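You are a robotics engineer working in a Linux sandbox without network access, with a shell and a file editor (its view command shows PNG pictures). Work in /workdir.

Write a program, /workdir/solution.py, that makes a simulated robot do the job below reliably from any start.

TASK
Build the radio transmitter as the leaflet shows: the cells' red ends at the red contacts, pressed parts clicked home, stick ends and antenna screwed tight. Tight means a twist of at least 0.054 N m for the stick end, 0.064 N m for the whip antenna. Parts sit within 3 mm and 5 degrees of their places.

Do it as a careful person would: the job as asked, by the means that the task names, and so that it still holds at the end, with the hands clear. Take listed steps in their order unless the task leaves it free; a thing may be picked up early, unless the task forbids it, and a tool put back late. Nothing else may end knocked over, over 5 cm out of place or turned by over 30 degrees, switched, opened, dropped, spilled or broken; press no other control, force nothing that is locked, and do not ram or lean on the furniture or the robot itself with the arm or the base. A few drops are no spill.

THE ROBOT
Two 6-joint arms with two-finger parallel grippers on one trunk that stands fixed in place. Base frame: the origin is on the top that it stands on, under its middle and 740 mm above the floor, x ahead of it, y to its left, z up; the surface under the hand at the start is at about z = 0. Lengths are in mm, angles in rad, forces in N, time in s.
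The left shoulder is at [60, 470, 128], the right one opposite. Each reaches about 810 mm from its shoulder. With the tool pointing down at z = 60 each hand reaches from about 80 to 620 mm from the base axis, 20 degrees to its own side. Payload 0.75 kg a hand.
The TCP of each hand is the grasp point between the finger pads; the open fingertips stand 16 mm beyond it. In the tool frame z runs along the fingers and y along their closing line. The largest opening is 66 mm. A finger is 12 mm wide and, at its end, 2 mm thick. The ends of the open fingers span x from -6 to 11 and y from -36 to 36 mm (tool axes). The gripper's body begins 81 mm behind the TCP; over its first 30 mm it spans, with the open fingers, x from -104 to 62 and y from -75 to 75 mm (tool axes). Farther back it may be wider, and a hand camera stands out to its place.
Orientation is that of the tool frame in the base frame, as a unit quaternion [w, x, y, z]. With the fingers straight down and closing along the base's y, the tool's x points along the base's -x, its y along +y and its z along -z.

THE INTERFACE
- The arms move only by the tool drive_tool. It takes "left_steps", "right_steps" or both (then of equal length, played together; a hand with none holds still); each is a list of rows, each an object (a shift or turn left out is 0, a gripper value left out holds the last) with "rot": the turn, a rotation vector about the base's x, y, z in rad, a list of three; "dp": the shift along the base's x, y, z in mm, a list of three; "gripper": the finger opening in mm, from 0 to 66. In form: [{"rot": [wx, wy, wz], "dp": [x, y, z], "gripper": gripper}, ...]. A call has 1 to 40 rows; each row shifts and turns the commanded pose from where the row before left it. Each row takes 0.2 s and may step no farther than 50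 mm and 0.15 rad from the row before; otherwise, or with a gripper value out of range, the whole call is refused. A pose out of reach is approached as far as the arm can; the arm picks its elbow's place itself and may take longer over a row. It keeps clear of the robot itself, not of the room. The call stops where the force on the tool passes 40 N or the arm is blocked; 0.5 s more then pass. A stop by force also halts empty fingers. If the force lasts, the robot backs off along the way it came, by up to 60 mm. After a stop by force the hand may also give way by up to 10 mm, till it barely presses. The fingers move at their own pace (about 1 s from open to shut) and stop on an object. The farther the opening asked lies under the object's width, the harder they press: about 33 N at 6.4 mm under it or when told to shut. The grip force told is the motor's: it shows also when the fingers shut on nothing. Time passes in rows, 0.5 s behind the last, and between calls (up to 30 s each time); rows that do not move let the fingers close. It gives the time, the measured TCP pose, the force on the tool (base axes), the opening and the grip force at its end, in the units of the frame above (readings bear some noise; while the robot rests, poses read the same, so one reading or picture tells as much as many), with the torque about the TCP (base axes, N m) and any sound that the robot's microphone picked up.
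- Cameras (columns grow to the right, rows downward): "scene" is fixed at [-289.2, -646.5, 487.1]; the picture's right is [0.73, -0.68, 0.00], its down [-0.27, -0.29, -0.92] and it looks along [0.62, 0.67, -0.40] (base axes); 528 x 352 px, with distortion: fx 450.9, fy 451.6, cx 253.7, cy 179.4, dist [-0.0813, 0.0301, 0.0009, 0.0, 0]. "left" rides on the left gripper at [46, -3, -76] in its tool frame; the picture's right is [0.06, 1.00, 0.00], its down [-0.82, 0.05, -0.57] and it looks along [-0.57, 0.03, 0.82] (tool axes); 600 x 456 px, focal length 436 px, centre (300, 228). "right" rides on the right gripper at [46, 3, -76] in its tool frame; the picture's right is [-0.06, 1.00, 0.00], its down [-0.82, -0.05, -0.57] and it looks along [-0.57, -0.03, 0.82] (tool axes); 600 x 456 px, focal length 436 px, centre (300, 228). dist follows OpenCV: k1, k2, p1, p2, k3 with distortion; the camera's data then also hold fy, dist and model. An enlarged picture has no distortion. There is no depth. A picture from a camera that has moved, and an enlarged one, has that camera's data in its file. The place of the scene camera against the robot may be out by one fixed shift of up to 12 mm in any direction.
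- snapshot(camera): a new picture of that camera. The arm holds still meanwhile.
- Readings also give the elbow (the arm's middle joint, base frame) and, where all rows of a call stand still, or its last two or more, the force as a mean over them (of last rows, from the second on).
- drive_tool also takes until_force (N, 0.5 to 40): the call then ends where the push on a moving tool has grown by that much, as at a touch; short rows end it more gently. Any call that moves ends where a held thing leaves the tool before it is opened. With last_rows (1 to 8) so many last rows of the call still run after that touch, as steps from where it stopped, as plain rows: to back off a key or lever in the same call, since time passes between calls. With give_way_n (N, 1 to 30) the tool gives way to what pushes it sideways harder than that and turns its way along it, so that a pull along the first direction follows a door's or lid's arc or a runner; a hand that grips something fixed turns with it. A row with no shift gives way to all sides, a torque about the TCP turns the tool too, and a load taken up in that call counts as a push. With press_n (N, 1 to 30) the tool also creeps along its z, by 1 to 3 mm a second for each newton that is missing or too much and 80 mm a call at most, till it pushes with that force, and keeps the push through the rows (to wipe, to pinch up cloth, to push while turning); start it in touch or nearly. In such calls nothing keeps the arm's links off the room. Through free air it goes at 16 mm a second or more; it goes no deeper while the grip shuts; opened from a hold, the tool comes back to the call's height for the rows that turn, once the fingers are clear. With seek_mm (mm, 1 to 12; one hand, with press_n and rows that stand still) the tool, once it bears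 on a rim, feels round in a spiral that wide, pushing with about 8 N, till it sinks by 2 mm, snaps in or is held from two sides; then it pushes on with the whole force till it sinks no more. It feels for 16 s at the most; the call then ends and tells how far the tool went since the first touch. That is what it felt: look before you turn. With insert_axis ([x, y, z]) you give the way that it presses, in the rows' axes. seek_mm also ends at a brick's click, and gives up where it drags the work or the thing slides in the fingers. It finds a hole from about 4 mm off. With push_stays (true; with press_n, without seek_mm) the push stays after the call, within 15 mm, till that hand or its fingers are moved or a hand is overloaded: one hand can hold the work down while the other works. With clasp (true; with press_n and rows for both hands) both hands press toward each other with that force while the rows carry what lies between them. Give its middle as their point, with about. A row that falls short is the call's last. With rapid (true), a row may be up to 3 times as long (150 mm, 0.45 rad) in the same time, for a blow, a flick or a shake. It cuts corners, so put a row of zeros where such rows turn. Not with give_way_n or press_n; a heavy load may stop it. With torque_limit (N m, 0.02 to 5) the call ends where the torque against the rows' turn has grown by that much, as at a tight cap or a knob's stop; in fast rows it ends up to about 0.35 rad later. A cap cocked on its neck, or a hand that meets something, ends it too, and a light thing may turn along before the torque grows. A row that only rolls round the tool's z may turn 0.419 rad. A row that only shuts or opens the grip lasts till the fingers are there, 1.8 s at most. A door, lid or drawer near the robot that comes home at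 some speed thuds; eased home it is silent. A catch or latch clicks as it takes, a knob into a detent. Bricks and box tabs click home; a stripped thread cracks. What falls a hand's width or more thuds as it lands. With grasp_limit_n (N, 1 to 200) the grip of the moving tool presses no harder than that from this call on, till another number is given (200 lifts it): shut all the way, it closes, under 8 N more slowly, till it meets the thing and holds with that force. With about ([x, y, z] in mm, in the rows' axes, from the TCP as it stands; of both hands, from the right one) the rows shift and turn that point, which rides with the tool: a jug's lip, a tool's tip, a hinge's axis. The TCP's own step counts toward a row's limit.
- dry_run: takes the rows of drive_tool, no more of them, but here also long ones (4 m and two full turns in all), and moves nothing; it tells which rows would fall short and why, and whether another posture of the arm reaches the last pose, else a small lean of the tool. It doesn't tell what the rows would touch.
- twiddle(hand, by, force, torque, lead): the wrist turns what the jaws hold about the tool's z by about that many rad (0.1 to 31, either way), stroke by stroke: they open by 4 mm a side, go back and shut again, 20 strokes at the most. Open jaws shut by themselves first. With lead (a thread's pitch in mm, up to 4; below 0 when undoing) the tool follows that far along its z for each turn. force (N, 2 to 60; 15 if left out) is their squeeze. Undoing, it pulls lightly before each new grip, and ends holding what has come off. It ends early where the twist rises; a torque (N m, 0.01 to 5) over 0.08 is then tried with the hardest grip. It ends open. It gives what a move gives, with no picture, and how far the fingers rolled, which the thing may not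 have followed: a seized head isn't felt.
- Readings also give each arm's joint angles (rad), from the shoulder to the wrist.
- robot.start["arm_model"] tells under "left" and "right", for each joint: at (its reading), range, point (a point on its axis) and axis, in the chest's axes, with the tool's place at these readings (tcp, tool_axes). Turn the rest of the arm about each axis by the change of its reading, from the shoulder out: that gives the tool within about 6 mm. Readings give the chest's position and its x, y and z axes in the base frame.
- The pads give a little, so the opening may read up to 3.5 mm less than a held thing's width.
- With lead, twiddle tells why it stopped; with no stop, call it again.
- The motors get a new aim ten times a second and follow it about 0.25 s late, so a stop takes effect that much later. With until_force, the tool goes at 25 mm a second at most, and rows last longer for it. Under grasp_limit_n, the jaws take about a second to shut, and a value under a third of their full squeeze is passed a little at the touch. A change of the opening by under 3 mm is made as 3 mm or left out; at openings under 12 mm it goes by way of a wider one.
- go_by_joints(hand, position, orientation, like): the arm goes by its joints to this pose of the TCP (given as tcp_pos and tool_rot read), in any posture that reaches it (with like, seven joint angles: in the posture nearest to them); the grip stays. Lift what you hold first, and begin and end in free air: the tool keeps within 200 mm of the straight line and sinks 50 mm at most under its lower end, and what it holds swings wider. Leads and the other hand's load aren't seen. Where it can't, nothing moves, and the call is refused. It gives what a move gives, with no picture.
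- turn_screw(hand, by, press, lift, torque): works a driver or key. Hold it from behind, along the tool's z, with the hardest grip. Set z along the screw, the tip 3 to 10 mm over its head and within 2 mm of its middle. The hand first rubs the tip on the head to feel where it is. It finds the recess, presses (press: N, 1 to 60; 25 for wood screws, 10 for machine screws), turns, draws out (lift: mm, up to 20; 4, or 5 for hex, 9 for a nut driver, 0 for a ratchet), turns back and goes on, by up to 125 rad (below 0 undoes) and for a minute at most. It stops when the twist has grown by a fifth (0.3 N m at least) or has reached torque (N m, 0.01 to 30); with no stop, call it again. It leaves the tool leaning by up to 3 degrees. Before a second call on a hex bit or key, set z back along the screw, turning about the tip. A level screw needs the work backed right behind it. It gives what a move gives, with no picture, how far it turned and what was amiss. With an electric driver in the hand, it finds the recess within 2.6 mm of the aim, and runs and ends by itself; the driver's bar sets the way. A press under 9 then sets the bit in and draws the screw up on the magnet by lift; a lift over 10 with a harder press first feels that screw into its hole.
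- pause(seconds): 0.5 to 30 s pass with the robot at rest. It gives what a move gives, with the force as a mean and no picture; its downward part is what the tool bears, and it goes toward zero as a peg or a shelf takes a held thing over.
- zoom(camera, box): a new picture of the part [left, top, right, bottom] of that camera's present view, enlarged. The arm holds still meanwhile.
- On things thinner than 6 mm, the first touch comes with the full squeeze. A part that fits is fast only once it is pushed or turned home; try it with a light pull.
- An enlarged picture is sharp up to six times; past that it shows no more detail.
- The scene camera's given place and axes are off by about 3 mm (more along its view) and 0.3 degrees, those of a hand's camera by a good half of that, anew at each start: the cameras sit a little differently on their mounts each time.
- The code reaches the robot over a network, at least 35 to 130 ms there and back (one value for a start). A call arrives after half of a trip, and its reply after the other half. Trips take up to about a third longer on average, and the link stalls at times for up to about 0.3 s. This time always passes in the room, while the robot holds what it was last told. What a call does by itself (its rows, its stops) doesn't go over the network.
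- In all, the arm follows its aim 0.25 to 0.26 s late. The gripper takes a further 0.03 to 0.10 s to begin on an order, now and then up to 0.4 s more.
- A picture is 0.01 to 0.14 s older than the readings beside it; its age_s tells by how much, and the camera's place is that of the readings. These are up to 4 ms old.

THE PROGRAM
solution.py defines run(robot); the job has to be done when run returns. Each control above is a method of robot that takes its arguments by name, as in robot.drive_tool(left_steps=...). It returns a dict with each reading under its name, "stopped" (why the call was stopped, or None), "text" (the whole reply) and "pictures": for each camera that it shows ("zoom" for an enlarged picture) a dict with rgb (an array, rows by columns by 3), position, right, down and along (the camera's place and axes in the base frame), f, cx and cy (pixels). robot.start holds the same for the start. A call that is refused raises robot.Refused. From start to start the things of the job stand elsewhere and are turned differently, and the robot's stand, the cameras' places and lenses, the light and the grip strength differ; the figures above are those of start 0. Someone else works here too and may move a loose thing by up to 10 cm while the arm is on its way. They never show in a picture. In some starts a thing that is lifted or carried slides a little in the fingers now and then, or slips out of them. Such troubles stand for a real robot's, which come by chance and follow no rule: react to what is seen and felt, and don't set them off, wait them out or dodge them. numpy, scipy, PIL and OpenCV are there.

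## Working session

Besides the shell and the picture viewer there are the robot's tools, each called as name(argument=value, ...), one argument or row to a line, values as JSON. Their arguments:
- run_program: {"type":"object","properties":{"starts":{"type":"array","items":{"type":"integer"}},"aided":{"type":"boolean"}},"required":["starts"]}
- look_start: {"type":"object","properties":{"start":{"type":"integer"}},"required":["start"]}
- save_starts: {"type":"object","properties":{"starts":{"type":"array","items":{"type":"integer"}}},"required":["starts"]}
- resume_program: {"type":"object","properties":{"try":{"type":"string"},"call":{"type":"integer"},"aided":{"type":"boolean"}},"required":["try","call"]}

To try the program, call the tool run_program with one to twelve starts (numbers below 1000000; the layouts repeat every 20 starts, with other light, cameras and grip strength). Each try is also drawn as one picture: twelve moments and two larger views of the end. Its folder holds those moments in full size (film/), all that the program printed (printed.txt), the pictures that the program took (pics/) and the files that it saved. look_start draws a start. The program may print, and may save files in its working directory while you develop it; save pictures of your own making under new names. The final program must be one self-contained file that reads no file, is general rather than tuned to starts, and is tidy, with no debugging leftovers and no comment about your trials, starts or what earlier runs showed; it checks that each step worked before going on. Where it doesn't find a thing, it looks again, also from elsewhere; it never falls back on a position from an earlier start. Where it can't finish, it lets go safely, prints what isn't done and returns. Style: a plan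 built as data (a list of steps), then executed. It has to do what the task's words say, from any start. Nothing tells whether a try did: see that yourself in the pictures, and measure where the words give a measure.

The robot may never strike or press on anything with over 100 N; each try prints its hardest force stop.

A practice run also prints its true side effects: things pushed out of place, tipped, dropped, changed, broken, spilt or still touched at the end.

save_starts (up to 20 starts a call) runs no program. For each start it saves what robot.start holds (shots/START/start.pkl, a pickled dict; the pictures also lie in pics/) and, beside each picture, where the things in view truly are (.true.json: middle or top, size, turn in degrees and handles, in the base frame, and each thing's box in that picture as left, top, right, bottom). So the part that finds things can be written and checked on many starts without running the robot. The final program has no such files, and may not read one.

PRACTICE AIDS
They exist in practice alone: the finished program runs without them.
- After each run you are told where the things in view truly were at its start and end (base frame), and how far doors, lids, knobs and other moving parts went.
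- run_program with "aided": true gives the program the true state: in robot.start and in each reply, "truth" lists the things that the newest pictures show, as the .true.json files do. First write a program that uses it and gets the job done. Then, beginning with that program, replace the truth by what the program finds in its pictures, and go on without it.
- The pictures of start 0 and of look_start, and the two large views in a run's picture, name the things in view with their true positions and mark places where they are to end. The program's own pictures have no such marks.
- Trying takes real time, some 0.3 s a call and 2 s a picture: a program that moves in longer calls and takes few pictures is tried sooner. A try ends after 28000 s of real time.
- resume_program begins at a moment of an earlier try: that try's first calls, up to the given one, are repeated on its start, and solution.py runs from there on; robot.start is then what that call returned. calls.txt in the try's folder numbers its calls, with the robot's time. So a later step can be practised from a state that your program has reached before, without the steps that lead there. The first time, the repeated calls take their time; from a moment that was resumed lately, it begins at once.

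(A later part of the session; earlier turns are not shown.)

```bash
cd /workdir; cat dev/parts.py dev/bench.py dev/devtools.py
```

```text
from find import *

# ---------------------------------------------------------------- the kit's parts


def pinch(point, turn):
    """The tool's pose that has the point between the fingertips."""
    return pose(point - turn @ (3, 0, 16), turn)


def laid(solids, axle, foot):
    """A round shape on its side, its open end toward x."""
    return [solid.moved(pose((foot, 0, axle), rot(-Y * math.pi / 2))) for solid in solids]


class Kind:
    """A sort of part.

    side: the arm on whose side it is laid out. period: the turn after which it is the same again (0: round).
    grips: (the point between the fingertips, the width there, the azimuths that the hand may have).
    entry: how far above its place it meets its seat. rest: how it lies on a flat top.
    axle: the height of the axis that it rolls on; foot: how far along that axis its open end is. beyond: how far
    its middle should lie beyond the fingers, seen from the hand's camera, for the best view of it and of its seat.
    """

    proof, likeness = 0.55, 1.0  # the share of its outline that proves it; the score it has among spots

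    def __init__(self, name, solids, side, period, grips, entry, leans=(0, 0.25, -0.25), rest=np.eye(4), axle=0.0,
                 foot=0.0, beyond=0.0):
        self.name, self.solids, self.side, self.period, self.grips = name, solids, side, period, grips
        self.entry, self.leans, self.rest, self.axle, self.foot, self.beyond = entry, leans, rest, axle, foot, beyond
        self.points = cloud(solids)
        low, high = self.points.min(0), self.points.max(0)
        self.corners = np.array([(x, y, z) for x in (low[0], high[0]) for y in (low[1], high[1]) for z in (low[2], high[2])])
        self.radius = float(np.linalg.norm(self.points[:, :2], axis=1).max())

    def spots(self, views, count, level=0.0):
        return spots(views, self.solids, raised(self.rest, level), self.period, count)

    def fit(self, view, guess, doubt, hold):
        found = view.fit(self.solids, guess, doubt, hold)
        found.place = self.level(found.place)
        return found

    def grasps(self):
        """The TCP's poses in the part's frame, each with the width that the fingers meet."""
        for point, width, azimuths in self.grips:
            for turn in (grip_turn(azimuth, lean) for azimuth in azimuths for lean in self.leans):
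                yield pinch(point, turn), width

    def box(self, place, border):
        """Points that frame the part at a place, with a border round it."""
        return np.vstack([apply(place, self.corners) + (x, y, 0) for x in (-border, border) for y in (-border, border)])

    def level(self, place):
        """The same place for a part that rolls on its axle, with its z as upright as can be."""
        if not self.axle:
            return place
        x = place[:3, 0]
        y = unit(np.cross(Z, x))
        return pose(apply(place, self.axle * Z) - self.axle * np.cross(x, y), np.c_[x, y, np.cross(x, y)])

    def turns(self):
        return [flat(0, 0, 0, yaw) for yaw in np.arange(0, 6.28, self.period or math.pi / 8)]


class Knurled(Kind):
    """A stick end, upright or lying; it is found by its edges and stripes."""

    @property
    def proof(self):
        return 0.7 if self.axle else 0.55

    @property
    def likeness(self):
        return 0.5 if self.axle else 0.8

    def spots(self, views, count, level=0.0):
        return knurled_spots(views, bool(self.axle), level, count)

    def fit(self, view, guess, doubt, hold):
        if not self.axle:
            return super().fit(view, guess, doubt, hold)
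        place, share = stripes(view, guess)
        found = Fit(inv(view.eye) @ place, share, 100, hold)
        found.place, found.hold = place, hold
        return found


class Part:
    """A part that has been found: its place in the room, and its pose in the hand while it is held."""

    def __init__(self, kind, place, hold):
        self.kind, self.solids, self.corners = kind, kind.solids, kind.corners
        self.place, self.hold, self.around = place, hold, np.zeros((0, 3))
        self.in_hand = self.width = self.seat = None
        self.pinched = None  # the point of it that the fingertips shut on
        self.turned, self.idle, self.tight = 0.0, [], False  # how its screwing has gone


ALONG, ACROSS, ROUND = (0, math.pi), (math.pi / 2, -math.pi / 2), np.arange(16) * math.pi / 8
CASE_FLOOR, CASE_SHELL = case_floor(), case_shell()
WALL_GRIPS = [((0, -64.5, 19), 3, ALONG), ((-28, 64.5, 19), 3, ALONG), ((28, 64.5, 19), 3, ALONG)]
BUTTON = (0, 20, 46)
BOSS_GRIPS = [((0, 3, 36), 24, ACROSS)]
CELL = Kind("cell", CELL, "right", 2 * math.pi, [((x, 0, 4), 17.7, ALONG) for x in range(-27, 28, 3)], 16,
            axle=9, beyond=6)
MODULE = Kind("radio module", MODULE, "left", math.pi, [((0, y, 7.5), 26.1, ACROSS) for y in (-9, 0, 9)]
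              + [((x, 0, 9.5), 34.1, ALONG) for x in (-6, 0, 6)], 5)
RED, BLUE = (Kind(paint + " gimbal", gimbal_shape(paint), "right", math.pi / 2, [((0, 0, 11), 45.8, ALONG + ACROSS)], 8)
             for paint in ("red", "blue"))
PLATE = Kind("face plate", plate_shape(), "left", 2 * math.pi, [((0, 3, 6), 24, ACROSS)], 8, rest=pose(8 * Z))
SCREEN = Kind("screen", SCREEN, "left", math.pi, [((x, 0, 5.5), 29.8, ALONG) for x in range(-21, 22, 7)]
              + [((0, 0, 5.5), 58, ACROSS)], 4)
KNOB = Kind("trim knob", KNOB, "right", 0, [((0, 0, 4), 17, ROUND)], 9)
STICK = Knurled("stick end", STICK, "right", 0, [((0, 0, 7), 12, ROUND)], 9, (0,))
ANTENNA = Kind("whip antenna", ANTENNA, "right", 0, [((0, 0, 3.5), 15.3, ROUND)], 8, (0,))
LYING = {
    STICK: Knurled(STICK.name, laid([lathe([(5.95, 0.5), (5.95, 19.5)], "steel", sides=40)], 6, 10), "right", math.pi,
                   [((x, 0, 3), 12, ALONG) for x in (-5, 0, 5)] + [((0, 0, 3), 20, ACROSS)], 0, axle=6, foot=10),
    KNOB: Kind(KNOB.name, laid([lathe([(8.5, 0.3), (8.5, 14.7)], "yellow", sides=48)], 8.5, 7.5), "right", math.pi,
               [((0, 0, 4), 17, ALONG), ((0, 0, 4), 15, ACROSS)], 0, axle=8.5, foot=7.5),
    ANTENNA: Kind(ANTENNA.name, laid(ANTENNA.solids, 7.65, 25), "right", 2 * math.pi,
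                  [((x, 0, 3.5), 11, ALONG) for x in (0, -10, -20)], 0, axle=7.65, foot=25),
}
from parts import *

# ---------------------------------------------------------------- knowing the bench

CASE_BOX = [slab((-96, 96), (-68, 68), (0, 36), "blind"), slab((-85, 85), (10, 64), (36, 64), "blind")]
TABLE = ground_grid((300, 0), 540, 3.0, 8.0)[:, 100:-100]


class Bench:
    """The two arms and what is known of the case and of the table round it."""

    def __init__(self, robot):
        self.arms = self.left, self.right = Arm(robot, "left"), Arm(robot, "right")
        self.case, self.solids, self.points = None, CASE_FLOOR + CASE_SHELL, cloud(CASE_FLOOR + CASE_SHELL)
        self.busy, self.aligned = None, False

    def other(self, arm):
        return self.left if arm is self.right else self.right

    def use(self, arm):
        """Clears the other arm out of the way, and lets this one see for itself where the case is, if it is free."""
        if self.busy is not arm:
            self.park(self.other(arm))
            self.busy = arm
            if arm.sightings and not arm.held:
                before = self.case
                self.find_case(arm)
                if not self.aligned:
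                    self.align(arm, before)
        return arm

    def align(self, arm, before):
        """Sets the waists' bias so that this arm sees the case where the other saw it, unless it has been moved."""
        pair, weights = (self.other(arm), arm), np.array([0.5, 0.5, 150])
        slopes = np.array([[*np.cross(Z, self.case[:3, 3] - SHOULDER[a.side])[:2], 1] for a in pair]).T * (1, -1)
        miss = offset(before, self.case)[[0, 1, 5]]
        turns = np.linalg.lstsq(np.vstack([slopes * weights[:, None], 50 * np.eye(2)]), np.r_[miss * weights, 0, 0],
                                rcond=None)[0]
        note("align", arm.side, miss, turns * 57.3, norm((miss - slopes @ turns) * weights), arm.bias * 57.3)  # dev
        if norm((miss - slopes @ turns) * weights) < 4 and all(abs(a.bias[0] + t) < 0.045 for a, t in zip(pair, turns)):
            self.aligned = True
            for each, turn in zip(pair, turns):
                each.bias[0] += turn
            self.case = pose(SHOULDER[arm.side], rot(Z * turns[1])) @ pose(-SHOULDER[arm.side]) @ self.case

    def on_case(self, points, border=0.0):
        return (np.abs(apply(inv(self.case), points)[..., :2]) < (90 + border, 68 + border)).all(-1)

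    def park(self, arm):
        arm.travel(pose((260, 440 * arm.sign, 200), grip_turn(math.pi)), floor=125)

    def find_case(self, arm):
        """Looks down from high up, at one place after another, till it sees the case."""
        places = [(290, 20), (250, -40), (250, 90), (370, 60), (370, -50), (180, 20), (290, -170), (290, 200)]
        hold = spread((15, 15, 3), (1, 1, 5)) if arm.sightings else spread(15, 5)
        for x, y in ([self.case[:2, 3]] if self.case is not None else []) + places:
            for height in (300, 280, 230):
                goal = arm.gaze(np.array([x, y, 10.0]), height, leans=(0.6, 0.45, 0.3))
                if goal is None:
                    break
                arm.travel(goal, opening=66)
                view = View(arm)
                candidates = spots([view], self.solids, np.eye(4), 2 * math.pi, 2)
                for score, at in candidates:
                    found = max((view.fit(self.solids, raised(at, dz), 8, hold, 10) for dz in ((-3,) if arm.sightings else (-3, -15, 9))),
                                key=lambda f: f.share)
                    note("case?", arm.side, score, found.share, found.count, found.place[:3, 3], heading(found.place[:3, 0]) * 57.3)  # dev
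                    if found.share > 0.5 and found.count > 100:
                        if self.case is not None and norm(offset(self.case, found.place)[:2]) > 35:
                            self.left.stale = self.right.stale = True
                        self.case = flat(*found.place[:3, 3], heading(found.place[:3, 0]))
                        return view, found
                if not candidates or candidates[0][0] < 0.12:
                    break
                x, y = candidates[0][1][:2, 3]
        raise Trouble("the case is not to be seen")

    def study_case(self, arm, angles):
        """Calibrates the arm on the case, seen with the wrist at the given rolls and leans."""
        self.use(arm)
        lost = True
        for roll, lean in angles:
            if lost:
                view, found = self.find_case(arm)
                arm.sightings.append([(view.read, found)])
                self.case = arm.calibrate()
            azimuth = heading(SHOULDER[arm.side] - self.case[:3, 3]) + roll
            goal = arm.gaze(self.case[:3, 3] + 10 * Z, 200, azimuth + np.linspace(-0.45, 0.45, 7), (lean,))
            lost = False
            if goal is not None:
                arm.travel(goal)
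                view = View(arm)
                found = view.fit(self.solids, self.case, 5, spread(15, 5))
                note("study", arm.side, roll, lean, found.share, found.count, offset(self.case, found.place) * DEG)  # dev
                lost = found.share < 0.5 or found.count < 80
                if not lost:
                    arm.sightings[-1].append((view.read, found))
                    self.case = arm.calibrate()
        if lost:
            self.find_case(arm)

    def survey(self, arm):
        """Pictures of the arm's side of the table from above, the case left out."""
        self.use(arm)
        arm.views, arm.gone, arm.stale = [], np.zeros((0, 3)), False
        for x, y in (200, 90), (370, 90), (380, 230), (200, 230), (230, 370), (390, 370):
            goal = arm.gaze(np.array([x, arm.sign * y, 0.0]), 280, leans=(0.6, 0.45, 0.3))
            if goal is None:
                continue
            arm.travel(goal, opening=66)
            view = View(arm)
            view.blinds.append((CASE_BOX, inv(view.eye) @ self.case))
            view.case = self.case
            arm.views.append(view)

    def open_space(self):
        """For each point of TABLE, how far it is from anything but the case."""
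        seen, taken = np.zeros((2,) + TABLE.shape[:2], bool)
        for view in self.left.views + self.right.views:
            creases, clear = view.colours(TABLE, view.picture.creases())
            seen |= clear | (np.abs(apply(inv(view.case), TABLE)[..., :2]) < (125, 100)).all(-1)
            taken |= (cv2.erode(np.uint8(clear), np.ones((5, 5))) > 0) & (creases > 0.5)
        seen = cv2.morphologyEx(np.uint8(seen), cv2.MORPH_CLOSE, np.ones((15, 15))) > 0
        return 3 * cv2.distanceTransform(np.uint8(seen & ~taken), cv2.DIST_L2, 5)
def save_overlay(view, solids, found, tag, n=[0]):  # dev
    if not LOG: return  # dev
    pic = view.picture; im = view.data["rgb"].copy(); n[0] += 1  # dev
    P, N, a, b = outline(solids, found.at, pic, view.blinds, 5)  # dev
    if len(P):  # dev
        px = pic.project(apply(found.at, P)); sh, st = match(pic, px, N, a, b, 2.5)  # dev
        for p, s, t in zip(px, sh, st): cv2.circle(im, (int(p[0]), int(p[1])), 1, (0, 255, 255) if (t > 0.05 and abs(s) < 1.0 + pic.f / 1500) else (255, 0, 255), -1)  # dev
    cv2.imwrite("o%03d_%s.jpg" % (n[0], tag), im[..., ::-1]); note("      pic", n[0])  # dev
class Counted:  # dev
    t = 0  # dev
    def __init__(s, robot): s.r, s.n, s.start, s.Refused, s.last = robot, 0, robot.start, robot.Refused, robot.start  # dev
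    def __getattr__(s, name):  # dev
        def call(**k):  # dev
            s.n += 1; s.last = getattr(s.r, name)(**k); s.t = s.last.get("time", s.t); return s.last  # dev
        return call  # dev
def dump_state(b, tag, **more):  # dev
    if not LOG: return  # dev
    import io  # dev
    names = {id(v): k for k, v in globals().items() if isinstance(v, Kind)}; names[id(b.left.robot)] = "ROBOT"; names.update({id(v): "LY " + names[id(k)] for k, v in LYING.items()})  # dev
    class P(pickle.Pickler):  # dev
        def persistent_id(s, o): return names.get(id(o)) or ("class " + o.__name__ if isinstance(o, type) and o.__name__ in globals() and o.__module__ == Kind.__module__ else None)  # dev
        def reducer_override(s, o):  # dev
            if type(o).__module__ == Kind.__module__ and not callable(o): return object.__new__, (type(o),), {k: v for k, v in o.__dict__.items() if k not in ("reply", "last", "data")}  # dev
            return NotImplemented  # dev
    keep = [(v, v.picture) for v in b.left.views+b.right.views]  # dev
    for v in b.left.views+b.right.views: v.picture = dict(rgb=np.uint8(v.picture.raw), f=v.picture.f, cx=v.picture.middle[0], cy=v.picture.middle[1])  # dev
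    with open("state_%s.pkl" % tag, "wb") as f: P(f).dump((b, more))  # dev
    for v, p in keep: v.picture = p  # dev
    note("STATE", tag, "call", b.left.robot.n)  # dev
def load_state(robot, path):  # dev
    class U(pickle.Unpickler):  # dev
        def persistent_load(s, k): return robot if k == "ROBOT" else LYING[globals()[k[3:]]] if k.startswith("LY ") else globals()[k.split()[-1]]  # dev
    b, more = U(open(path, "rb")).load()  # dev
    for v in b.left.views+b.right.views: v.data = v.picture; v.picture = Picture(v.picture)  # dev
    for a in b.arms: a.reply = robot.start  # dev
    return b, more  # dev
```

```bash
cd /workdir; cat dev/work.py
```

```text
from bench import *

# ---------------------------------------------------------------- handling parts


def room(tool, width, points):
    """How far each finger can open beyond a width before it meets one of the points."""
    x, y, z = apply(inv(tool), points).T
    back = 16 - z
    if np.any((back > 88) & (x > -112) & (x < 70) & (np.abs(y) < 83)):
        return np.full(2, -10.0)
    near = (back > -1.5) & (np.abs(x - 3) < 7 + 0.25 * back)
    gap = np.abs(y) - width / 2 - 1.9 - 0.28 * np.maximum(back, 0)
    return np.array([gap[near & (side * y > width / 2 - 1)].min(initial=16.0) for side in (1, -1)])


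def within(points, centre, radius):
    return points[np.linalg.norm(points[:, :2] - centre[:2], axis=1) < radius]


class Worker(Bench):
    def __init__(self, robot):
        super().__init__(robot)
        self.mounted, self.tall = {}, {}  # the seats that each kind has taken; points on the tall parts that wait

    def survey(self, arm):
        super().survey(arm)
        for kind in (RED, BLUE, ANTENNA):
            if kind.side == arm.side and kind not in self.mounted:
                for _, at in kind.spots(arm.views, 1):
                    self.tall[kind] = apply(raised(at, 3), kind.points[::4])

    def obstacles(self, but=None):
        """Points on the case and on the tall parts that wait in the tray."""
        return np.vstack([apply(self.case, self.points[self.points[:, 2] > 25][::3])]
                         + [points for kind, points in self.tall.items() if not but or kind.name != but.name])

    def clutter(self, view, part):
        """Points on whatever the picture shows close round a part, taken to be as high as a tray's rim.

        The part's own shadow is left out: it lies near it, and only gets lighter outward.
        """
        eye, grid = view.eye[:3, 3], ground_grid(part.place[:3, 3], part.kind.radius + 22, 0.7, 15.0)
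        creases, clear = view.colours(grid, view.picture.creases())
        own = np.zeros(grid.shape[:2], np.uint8)
        for solid in part.solids:
            rays = apply(part.place, solid.points) - eye
            corners = (eye + rays * (15 - eye[2]) / rays[:, 2:] - grid[0, 0])[:, :2] / 0.7
            cv2.fillConvexPoly(own, cv2.convexHull(np.int32(corners.round())), 1)
        apart = 0.7 * cv2.distanceTransform(1 - own, cv2.DIST_L2, 5)
        light = np.log(view.colours(grid)[0].mean(-1) + 12)
        darkens = sum(a * b for a, b in zip(np.gradient(light), np.gradient(apart))) < -0.02
        marked = clear & (creases > 0.5) & (apart > 2.2)
        sure = marked & (darkens | (apart > 8.5))
        points = grid[marked & (0.7 * cv2.distanceTransform(np.uint8(~sure), cv2.DIST_L2, 5) < 3)]
        if LOG: im = np.uint8(view.colours(grid)[0]); im[marked] //= 2; im[marked & (0.7 * cv2.distanceTransform(np.uint8(~sure), cv2.DIST_L2, 5) < 3)] = 255, 0, 255; cv2.imwrite("c%03d.png" % len(VIEWS), im[::-1, :, ::-1])  # dev
        return np.vstack([points + Z, points - 4 * Z])

    def inspect(self, arm, kinds, guess, level=0.0, at_case=False):
        """Takes a close look from above at a place where a part may be, lying in one of these ways on that level."""
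        centre = apply(guess, kinds[0].corners.mean(0))
        goal = arm.gaze(centre, 175 + kinds[0].radius * 0.6, spare=(0, 50, 100))
        if goal is None:
            return None
        arm.travel(goal, opening=66)
        view = View(arm, kinds[0].box(guess, 18))
        if not at_case:
            view.blinds.append((CASE_BOX, inv(view.eye) @ self.case))
        starts = [(kind, at) for kind in kinds for _, at in kind.spots([view], 2, level)] + [(kinds[0], guess)]
        fits = []
        for handicap, tilt, heights in (0, 0.5, (0,)), (0.06, 5, (0,)), (0.12, 15, (0, 9, -9, 18)[:4 if at_case else 2]):
            if fits and tilt > 5 and max(f[0] for f in fits) > 0.7:
                break
            for (kind, at), height in product(starts, heights):
                found = kind.fit(view, raised(at, height), 3 + tilt / 5, spread((6, 6, 3 + tilt / 3), (tilt, tilt, 10)))
                if found.place[2, 3] > level - 9:
                    fits.append(((found.share - handicap) * min(found.count / 40, 1), kind, found))
        score, kind, found = max(fits, key=lambda f: f[0], default=(0, kinds[0], None))
        note("inspect", kind.name, kind.axle, guess[:3, 3], np.array([f[0] for f in fits])[:12], score, *([found.count, found.place[:3, 3], rotvec(found.place[:3, :3]) * 57.3] if found else []))  # dev
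        found and save_overlay(view, kind.solids, found, "inspect")  # dev
        if score < kind.proof - 0.1 * at_case or not view.painted(kind.solids, found.place):
            return None
        part = Part(kind, found.place, found.hold)
        beside = apply(self.case, self.points) if at_case else self.clutter(view, part)
        part.around = np.vstack([beside, within(self.obstacles(kind), centre, 220)])
        return part

    def candidates(self, views, kinds, level, taken, count):
        """Where the views show a part that lies in one of these ways: (its way, its place), the likeliest first."""
        found = []
        for kind in kinds:
            free = [(score, at) for score, at in kind.spots(views, 10, level) if not len(within(taken, at[:3, 3], 8))]
            found += [(score / kind.likeness, kind, at) for score, at in free[:count] if score > 0.7 * free[0][0]]
        note("candidates", level, [(round(s, 2), k.axle, at[:2, 3].round()) for s, k, at in found])  # dev
        return [(kind, at) for _, kind, at in sorted(found, key=lambda c: -c[0])]

    def lookalikes(self, kind):
        """Places on the case where what looks like such a part is to be left alone: its mounted twin, the button."""
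        places = [seat[:3, 3] for seat in self.mounted.get(kind, [])] + [BUTTON] * (PLATE in self.mounted)
        return apply(self.case, np.reshape(places, (-1, 3)))

    def places_to_look(self, arm, kinds):
        """Places where a part may be: (its way of lying, its place, the level under it, whether that is at the case).

        It looks about anew when they run out.
        """
        for attempt in range(3):
            if kinds[0].name in arm.lost and (attempt or self.on_case(arm.lost[kinds[0].name], 50)):
                level, view = 33.0 if PLATE in self.mounted else 12.0, self.find_case(arm)[0]
                for kind, at in self.candidates([view], kinds, level, self.lookalikes(kinds[0]), 3):
                    if self.on_case(at[:3, 3], 25):
                        yield kind, at, level * self.on_case(at[:3, 3]), True
            if attempt or arm.stale:
                self.survey(arm)
            for kind, at in self.candidates(arm.views, kinds, 0.0, arm.gone, 2 + attempt):
                yield kind, at, 0.0, False

    def locate(self, arm, kinds):
        """Finds a part that lies in one of these ways."""
        for kind, at, level, at_case in self.places_to_look(arm, kinds):
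            part = self.inspect(arm, [kind] + [other for other in kinds if other is not kind], at, level, at_case)
            if part and not len(within(self.lookalikes(kinds[0]), part.place[:3, 3], 10)):
                if at_case:
                    del arm.lost[kind.name]
                return part
        raise Trouble("the %s is not to be seen" % kinds[0].name)

    def grasps(self, arm, part):
        """The ways to take a part where it lies: (score, grasp, width), the best first."""
        options = []
        for grasp, width in part.kind.grasps():
            take = part.place @ grasp
            gap = min(room(take, width, part.around).min(), 70 - width)
            score = min(arm.comfort(take), arm.comfort(raised(take, 35))) + 0.02 * min(gap, 8) + 0.1 * min(gap - 3, 0) \
                - 0.2 * abs(grasp[2, 0]) - 0.004 * norm(apply(grasp, (3 - part.kind.beyond, 0, 16))[:2])
            options.append((score, grasp, width))
        return sorted(options, key=lambda o: -o[0])

    def fitting(self, arm, kind, seat, grasp, width):
        """How well a grasp serves at the seat, and the turn of the seat with which it serves best."""
        points, options = within(self.points, seat[:3, 3], 130), []
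        probes = [(15, y, 40) for y in (-70, -50, -30, 30, 50, 70)]
        for turn in kind.turns():
            at = seat @ turn @ grasp
            put, gap = self.case @ at, room(at, width, points).min()
            in_sight = (np.abs(apply(at, probes)[:, :2]) < (92, 70)).all(1).mean()
            options.append((min(arm.comfort(put), arm.comfort(raised(put, kind.entry + 30))) - 0.25 + 0.05 * in_sight
                            + 0.1 * (kind is PLATE and at[1, 0] > 0) + 0.015 * min(gap, 5) - (gap < 2), seat @ turn))
        return max(options, key=lambda o: o[0])

    def choose(self, arm, part, seat):
        """The best grasp for taking a part straight to its seat: (score, grasp, width, the seat's turn that suits)."""
        options = []
        for ease, grasp, width in self.grasps(arm, part)[:120 // len(part.kind.turns()) + 30]:
            score, turned_seat = self.fitting(arm, part.kind, seat, grasp, width)
            options.append((ease + score, grasp, width, turned_seat))
        best = max(options, key=lambda o: o[0])  # dev
        note("choose", best[0], best[2], best[1][:3, 3], best[1][:3, 0], best[3][:3, 0], "pick alone", self.grasps(arm, part)[0][0])  # dev
        return max(options, key=lambda o: o[0])

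    def pick(self, arm, part, grasp, width):
        kind = part.kind
        gaps = np.clip(room(part.place @ grasp, width, part.around) / 2 + 0.4, 1.2, min(7, (66 - width) / 2))
        opening, aside = width + gaps.sum(), pose(Y * (gaps[0] - gaps[1]) / 2)
        arm.travel(raised(part.place @ grasp @ aside, 32), opening=max(opening, min(66, width + 14)))
        view = View(arm, kind.box(part.place, 6))
        found = kind.fit(view, part.place, 2.5, loosen(part.hold, 0.7, 0.3))
        note("hover", gaps, found.share, found.count, offset(part.place, found.place) * DEG, found.place[:3, 3], rotvec(found.place[:3, :3]) * 57.3)  # dev
        save_overlay(view, part.solids, found, "hover")  # dev
        if found.share < 0.4:
            raise Trouble("the %s has moved" % kind.name)
        part.place = found.place
        heights = (22, 13, 7, 3, 0) if gaps.min() < 4 else (15, 5, 0)
        if not arm.descend(part.place @ grasp @ aside, heights, opening if arm.width > opening + 1.5 else None):
            arm.shift(30 * Z)
            raise Trouble("the fingers met something beside the %s" % kind.name)
        part.in_hand = inv(arm.tool) @ part.place
        part.in_hand[1, 3] -= apply(part.in_hand, grasp[:3, 3])[1]
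        arm.grip(0)
        note("gripped", arm.width, width, arm.force)  # dev
        if not -4.5 < arm.width - width < 1.5:
            arm.let_go(opening, 30)
            raise Trouble("the fingers missed the %s" % kind.name)
        arm.held, part.width, part.pinched = part, width, apply(grasp, (3, 0, 16))
        arm.gone = np.vstack([arm.gone, apply(part.place, kind.points)])
        self.tall = {other: points for other, points in self.tall.items() if other.name != kind.name}
        arm.shift(22 * Z, pace=6)

    def set_down(self, arm, place, floor=None):
        """Carries the held part to a bare place, lowers it till it touches and lets go."""
        part = arm.held
        goal = place @ inv(part.in_hand)
        arm.travel(raised(goal, 22), floor)
        arm.descend(goal, (14, 9))
        arm.shift(-14 * Z, pace=1.5, until_force=4)
        note("set down", offset(goal, arm.tool) * DEG, arm.force, arm.reply["stopped"])  # dev
        part.place = arm.tool @ part.in_hand
        arm.let_go(part.width + 12)

    def bare_spot(self, arm, part, grasp, width, rest, suits=lambda place: 0.0):
        """A place on the bare table near a part, where it can lie as `rest`, in the direction that suits best."""
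        kind, space = part.kind, self.open_space()
        from_case = np.linalg.norm(np.maximum(np.abs(apply(inv(self.case), TABLE)[..., :2]) - (94, 66), 0), axis=-1)
        distance = np.linalg.norm(TABLE[..., :2] - part.place[:2, 3], axis=-1)
        reach = np.linalg.norm(TABLE[..., :2] - SHOULDER[arm.side][:2], axis=-1)
        worth = np.minimum(np.minimum(space, from_case - 20), kind.radius + 28) - 0.04 * distance - 0.06 * np.abs(reach - 330)
        worth[(TABLE[..., 0] < 130) | (TABLE[..., 0] > 400)] = -np.inf
        points, best = self.obstacles(kind), (-np.inf,)
        for k in np.argsort(-worth[::6, ::6], axis=None)[:16]:
            for yaw in ROUND:
                place = flat(*TABLE[::6, ::6].reshape(-1, 3)[k, :2], 0, yaw) @ rest
                score = 0.01 * worth[::6, ::6].flat[k] + min(arm.comfort(place @ grasp), arm.comfort(raised(place @ grasp, 40))) \
                    + suits(place) - (room(place @ grasp, width, points).min() < 8)
                best = max(best, (score, place), key=lambda b: b[0])
        note("spot", best[0], best[1][:3, 3])  # dev
        return best[1]

    def put_aside(self, arm):
        """Sets what the hand holds down: a small part on the bare table, a big one where it came from."""
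        part = arm.held
        place = part.place
        if part.kind.radius < 60:
            place = self.bare_spot(arm, part, inv(part.in_hand), part.width, part.kind.rest)
        self.set_down(arm, place)

    def restage(self, arm, part, grasp, width, place, kinds):
        """Moves a part to a place from where it can be taken better, and finds it there again."""
        self.pick(arm, part, grasp, width)
        self.set_down(arm, place)
        middle = part.place[:3, 3] + part.place[:3, 2] * part.kind.axle
        part = self.inspect(arm, kinds, flat(*middle[:2], 0, heading(part.place[:3, 0])))
        if part is None:
            raise Trouble("the %s is not where it was put" % kinds[0].name)
        return part

    def measure(self, arm):
        """Sees how the held part sits between the fingers."""
        part, arm.held = arm.held, None
        guess = arm.tool @ part.in_hand
        view = View(arm, part.kind.box(guess, 4))
        arm.held = part

        def fit(guess, doubt, hold):
            return view.fit(part.solids, guess, doubt, in_axes(hold, arm.tool), 5)

        found = max((fit(guess, doubt, spread((2, 1, 1.2), (2, 3, 2))) for doubt in (1, 2.5)), key=lambda f: f.share)
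        wanted = found.share + 0.12
        for drop, turn in product((0, 4, 9, 14), (0, -0.15, 0.15, -0.35, 0.35)):
            if found.share > 0.62 or drop > part.corners[:, 2].max() - 5:
                break
            slid = arm.tool @ pose((3, 0, 14 + drop), rot(Y * turn)) @ pose((-3, 0, -14)) @ part.in_hand
            other = fit(fit(slid, 4, spread((3, 1, 3), (2, 6, 2))).place, 2, spread((3, 1, 3), (2, 6, 2)))
            if other.share > wanted:
                found, wanted = other, other.share
        note("in hand", found.share, found.count, offset(part.in_hand, inv(arm.tool) @ found.place) * DEG, (inv(arm.tool) @ found.place)[:3, 3], arm.width)  # dev
        save_overlay(view, part.solids, found, "hand")  # dev
        if found.share < 0.45:
            part.seat = None
            raise Trouble("the %s can't be made out between the fingers" % part.kind.name)
        part.in_hand = inv(arm.tool) @ found.place

    def sight(self, arm, blinds=()):
        """Puts the case's place right by a picture from where the hand is."""
        view, fits = View(arm), []
        for doubt in 2, 5, 10:
            fits.append(view.fit(self.solids, self.case, doubt, spread((doubt, doubt, 0.7), (0.25, 0.25, doubt / 3)), 5, blinds))
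            if fits[-1].share > 0.65:
                break
        found = max(fits, key=lambda f: f.share)
        note("sight", np.array([f.share for f in fits]), found.count, offset(self.case, found.place) * DEG)  # dev
        save_overlay(view, self.solids, found, "case")  # dev
        if found.share < (0.45 if found.count > 50 else 0.7) or found.count < 12:
            raise Trouble("the case is not where it was")
        self.case = found.place

    def aim(self, arm, seat):
        """The tool's pose that puts the held part on its seat."""
        part = arm.held
        place, now = self.case @ seat, arm.tool @ part.in_hand
        if not part.kind.period:
            place = pose(place[:3, 3], swing(now[:3, 2], place[:3, 2]) @ now[:3, :3])
        return place @ inv(part.in_hand)

    def present(self, arm, seat):
        """Carries the held part to its seat and lowers it till it just enters."""
        part, entry = arm.held, arm.held.kind.entry
        for attempt in range(3):
            arm.travel(raised(self.case @ seat @ inv(part.in_hand), entry + 28))
            self.measure(arm)
            self.sight(arm)
            goal = self.aim(arm, seat)
            gap = room(raised(inv(self.case) @ goal, 2.5), part.width, within(self.points, seat[:3, 3], 130)).min()
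            if goal[2, 2] > -0.88 or gap < -1 or apply(part.in_hand, part.pinched)[2] > 22:
                part.seat = None
                raise Trouble("the %s has slid too far in the fingers" % part.kind.name)
            if norm(offset(arm.tool, goal)[3:]) > 0.1:
                arm.move(raised(goal, entry + 28))
            arm.descend(goal, entry + np.array([20, 12, 6]))
            self.measure(arm)
            self.sight(arm)
            goal = self.aim(arm, seat)
            miss = offset(arm.tool, goal)
            note("   aim", miss * DEG)  # dev
            if norm(miss[:2]) < 4 and norm(miss[3:]) < 0.045:
                break

        def heights():
            for height in 3.5, 2.6, 1.8, 1.2, 0.7:
                yield entry + height
                if height < 3 and norm(offset(arm.tool, goal)[:2]) < 0.5:
                    break
            yield from (entry - 0.5, entry - 2.5)

        arm.descend(goal, heights())
        return goal

    def hole_end(self, arm, part):
        """Looks at a lying round part from both ends, for its height and to turn its frame's x toward the hole."""
        kind, disc = part.kind, ground_grid((0, 0), 4.5, 0.25, 0.0)
        face = disc[np.linalg.norm(disc, axis=-1) < kind.axle * 0.58][None, :, ::-1] + (kind.foot, 0, kind.axle)
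        rays, views = [(apply(part.place, kind.axle * Z), Z)], []
        for turn in kind.turns():
            place = part.place @ turn
            goal = arm.gaze(place[:3, 3], 225, heading(place[:3, 0]) + np.array([0, -0.3, 0.3]), (0, 0.1), (0, 40))
            if goal is not None:
                arm.travel(goal)
                view = View(arm, kind.box(place, 10))
                found = kind.fit(view, place, 2, part.hold)
                save_overlay(view, part.solids, found, "end")  # dev
                if found.share > 0.4:
                    middle = apply(found.place, kind.axle * Z)
                    rays.append((middle, unit(view.eye[:3, 3] - middle)))
                    views.append((turn, view, middle))
        if not views:
            raise Trouble("the %s has moved" % kind.name)
        across = [np.eye(3) - np.outer(way, way) for _, way in rays]
        middle = np.linalg.solve(sum(across), sum(a @ point for a, (point, _) in zip(across, rays)))
        part.place[:3, 3] = *middle[:2], max(middle[2] - kind.axle, 0)
        marks = []
        for turn, view, seen in views:
            eye = view.eye[:3, 3]
            seen = eye + (seen - eye) * (eye[2] - middle[2]) / (eye[2] - seen[2])
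            colours = view.colours(apply(pose(seen - kind.axle * Z, (part.place @ turn)[:3, :3]), face))[0]
            marks.append((float(np.log(colours.mean(-1) + 12).std()), turn))
        note("ends", [round(m[0], 3) for m in marks], part.place[:3, 3], heading(part.place[:3, 0]) * 57.3)  # dev
        marks.append((0.045 * (len(views) == 1), views[0][0] @ kind.turns()[1]))
        part.place = part.place @ max(marks, key=lambda m: m[0])[1]

    def stand_up(self, arm, part, upright):
        """Sets a lying round part on its open end, or first where the hand has the room for that."""
        kind, width = part.kind, part.kind.grips[0][1]
        if len(kind.turns()) > 1:
            self.hole_end(arm, part)
        grasp, points = pinch((0, 0, kind.axle - 1.8 - 1.5 * (upright is ANTENNA)), grip_turn(0, 0.58)), self.obstacles(upright)
        gap = room(part.place @ grasp, width, part.around).min()
        ease = min(arm.comfort(raised(part.place @ grasp, height)) for height in (0, 35))
        note("lean grasp", gap, ease)  # dev
        if gap < 4 or ease < 0.03:
            _, plain, plain_width = self.grasps(arm, part)[0]
            place = self.bare_spot(arm, part, plain, plain_width, np.eye(4),
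                                   lambda at: arm.comfort(at @ grasp) - (room(at @ grasp, width, points).min() < 8))
            return self.restage(arm, part, plain, plain_width, place, [kind, upright])
        tip = math.pi / 2 if upright is ANTENNA else 1.4
        rest = pose(Z * (kind.foot * math.sin(tip) + kind.axle * math.cos(tip)), rot(Y * tip)) @ pose(-kind.axle * Z)
        place = self.bare_spot(arm, part, grasp, width, rest, lambda at: arm.comfort(pose(at[:3, 3] + 30 * Z, grip_turn(math.pi))))
        return self.restage(arm, part, grasp, width, place, [upright, kind])

    def hemmed_in(self, part):
        """Whether a part lies so close beside the case that the fingers have no room."""
        gap = max(room(part.place @ grasp, width, part.around).min() for grasp, width in part.kind.grasps())
        return gap < 2.5 and self.on_case(apply(part.place, part.corners), 20).any() and not self.on_case(part.place[:3, 3])

    def ease(self, places, seats):
        """For places of the case (x, y, yaw), how far inside its arm's reach the worst of the seats lies, in mm."""
        x, y, yaw = np.transpose(places)
        margins = []
        for arm, seat in seats:
            at = x + 1j * y + complex(*seat[:2, 3]) * np.exp(1j * yaw) - complex(*SHOULDER[arm.side][:2])
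            margins += [564 - np.abs(at), (LIMITS[1, 0] - np.abs(np.angle(at) - arm.bias[0])) * np.abs(at), 350 - at.real]
        return np.min(margins, axis=0)

    def reach(self, places, seats):
        """What the ease of places is worth: little beyond a fair margin, and the first seat goes before the rest."""
        ease = self.ease(places, seats)
        return np.minimum(ease, 12 + 0.25 * np.minimum(ease, 30)) + 3 * np.minimum(self.ease(places, seats[:1]) - 10, 0)

    def best_place(self, seats, keep_off=None):
        """The place (x, y, yaw) for the case that has the seats within reach and room round it, most of all at keep_off."""
        for arm in self.arms:
            if arm.stale and not arm.held:
                self.survey(arm)
        places = np.array(list(product(range(180, 335, 5), range(-110, 110, 5), np.radians(range(0, 360, 10)))))
        open_space, space = self.open_space(), 30.0
        if keep_off is not None:
            open_space = np.minimum(open_space, np.linalg.norm(TABLE[..., :2] - keep_off[:2], axis=-1) - 36)
        origin, turn = places[:, 0] + 1j * places[:, 1] - complex(*TABLE[0, 0, :2]), np.exp(1j * places[:, 2])
        for x, y in product(np.linspace(-94, 94, 25), np.linspace(-66, 66, 19)):
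            under = np.round((origin + complex(x, y) * turn) / 3)
            space = np.minimum(space, open_space[under.imag.astype(int), np.maximum(under.real.astype(int), 0)])
        best = (self.reach(places, seats) + 0.5 * space - 200 * (space < 4)).argmax()
        note("case goal", places[best] * (1, 1, 57.3), self.ease(places[best], seats), space[best])  # dev
        return places[best]

    def move_case(self, place):
        """Lifts the case to a place (x, y, yaw), and has the free hands study it there."""
        goal = flat(*place[:2], self.case[2, 3], place[2])
        kind = Kind("case", self.solids, None, 2 * math.pi, BOSS_GRIPS if PLATE in self.mounted else WALL_GRIPS, 0)
        options = [(min(arm.comfort(raised(at @ grasp, h)) for at in (self.case, goal) for h in (0, 40)) - 0.2 * abs(grasp[2, 0])
                    - 0.002 * abs(grasp[0, 3]) - 0.2 * bool(arm.held), arm, grasp, width)
                   for arm in self.arms for grasp, width in kind.grasps()]
        score, arm, grasp, width = max(options, key=lambda o: o[0])
        note("case grasp", score, arm.side, grasp[:3, 3], grasp[:3, 0])  # dev
        if self.use(arm).held:
            self.put_aside(arm)
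        part = Part(kind, self.case, spread(1.5, 0.5))
        self.pick(arm, part, grasp, width)
        self.set_down(arm, goal, 32)
        self.case = part.place
        self.study_case(arm, [(1.1, 0.1), (-1.1, 0.1)])
        if not self.other(arm).held:
            before = self.case
            self.study_case(self.other(arm), [(1.1, 0.1), (-1.1, 0.1)])
            self.align(self.other(arm), before)
```

```bash
cd /workdir; cat dev/T.sh; dev/T.sh 037 | cut -c1-420 | head -90
```

```text
#!/bin/bash
python3 - "$@" <<'P'
import re,sys,glob
for n in sys.argv[1:]:
  for d in sorted(glob.glob('/workdir/runs/%s*'%n)):
    try: L=open(d+'/log.txt').read().splitlines()
    except: continue
    out=None
    for l in L+['=====']:
        w=l.replace('[',' ').replace(']',' ').split()
        if l.startswith('====='):
            if out and len(out)>1: print(d[-11:],' '.join(out))
            out=[l[6:11]] ; z0=None
        elif w and w[0]=='regrip': out.append('|'); z0=None; k=0
        elif w and w[0]=='twist':
            t,m,z=float(w[1]),float(w[2]),float(w[5])
            if t<17: out.append('%d'%round(m*100))
            else: out.append('%.1f:%d(z%.0f f%.0f)'%(t,round(m*100),z,float(w[8])))
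        elif w and w[0]=='tight?': out.append('T%d'%round(100*(float(w[2])+float(w[3]))))
        elif w and w[0]=='TROUBLE' and out and len(out)>1: out.append('!'+' '.join(w[-4:]))
P
037_start50 first | 2 5 4 | 5 6 4 | 7 2 4 5 | 17.6:3(z62 f7) 18.9:16(z61 f5) T11 20.3:5(z58 f7) 21.6:3(z56 f4) | 23.0:13(z64 f8) T14
037_start50 secon | 10 7 3 | 4 5 7 | 7 4 1 3 | 17.6:5(z64 f12) 18.9:20(z64 f10) T15
037_start50 whip  | 7 8 5 | 9 11 2 | 0 6 3 7 | 17.6:6(z53 f8) 18.9:19(z53 f8) T21
037_start51 first | 5 3 3 | 3 -1 4 | 2 0 5 2 | 17.6:2(z61 f4) 18.9:20(z61 f4) T16
037_start51 secon | 3 5 4 | 2 -1 1 | 6 7 3 4 | 17.6:2(z61 f6) 18.9:8(z61 f7) T8 20.3:11(z58 f5) T12
037_start51 whip  | 3 9 5 | 4 6 7 !beside the whip antenna | 0 3 4 5 | 17.6:-4(z54 f8) 18.9:8(z53 f7) 20.3:7(z51 f9) 21.6:28(z49 f7) T23
037_start52 first | 8 6 8 | 3 3 3 | -1 5 4 0 | 17.6:-1(z60 f5) 18.9:12(z60 f5) T10 20.3:3(z58 f6) 21.6:5(z56 f5) | 23.0:14(z60 f4) T12
037_start52 secon | 4 6 2 | 4 0 6 | 3 3 6 1 | 17.6:5(z64 f6) 18.9:14(z64 f6) T13
037_start52 whip  | -2 8 5 | 6 -2 -5 | -2 3 6 -6 | 17.6:7(z55 f7) 18.9:10(z55 f7) T12
037_start53 first | -1 1 -1 | 5 3 1 | 4 3 2 3 | 17.6:3(z60 f7) 18.9:16(z60 f5) T15
037_start53 secon | 4 1 1 | 2 -2 1 | -3 3 3 5 | 17.6:4(z62 f8) 18.9:10(z62 f6) T11
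037_start53 whip  | 0 4 2 | 3 0 -1 | 2 4 0 8 T3 | 17.6:5(z55 f11) 19.0:13(z53 f9) T-1 20.3:23(z51 f6) T20
037_start64 first | -2 2 4 | 0 3 2 | 3 6 2 -2 | 17.6:-2(z63 f8) 18.9:14(z64 f2) T13
037_start64 secon | 8 -1 !out of the fingers | !has left its thread !beside the stick end !not to be seen !not to be seen !not to be seen
037_start69 first | 5 5 1 | 6 4 1 | -1 1 2 1 | 17.6:6(z64 f0) 18.9:18(z64 f1) T14
037_start69 secon | 1 3 -4 | 4 0 2 | 2 2 -1 -1 | 17.6:7(z62 f7) T5 18.9:6(z61 f4) 20.3:12(z59 f5) T10
037_start69 whip  | 4 4 5 | 6 -6 1 | -2 2 6 5 !beside the whip antenna | 17.6:-1(z55 f9) 18.9:7(z54 f9) 20.3:9(z50 f7) 21.6:12(z49 f6) T8 | 23.0:13(z55 f7) T10 !out of the fingers | 24.3:2(z57 f4) !out of the fingers | 25.7:8(z59 f6) !out of the fingers | 27.0:13(z59 f6) T10 28.4:27(z58 f4) T18
```

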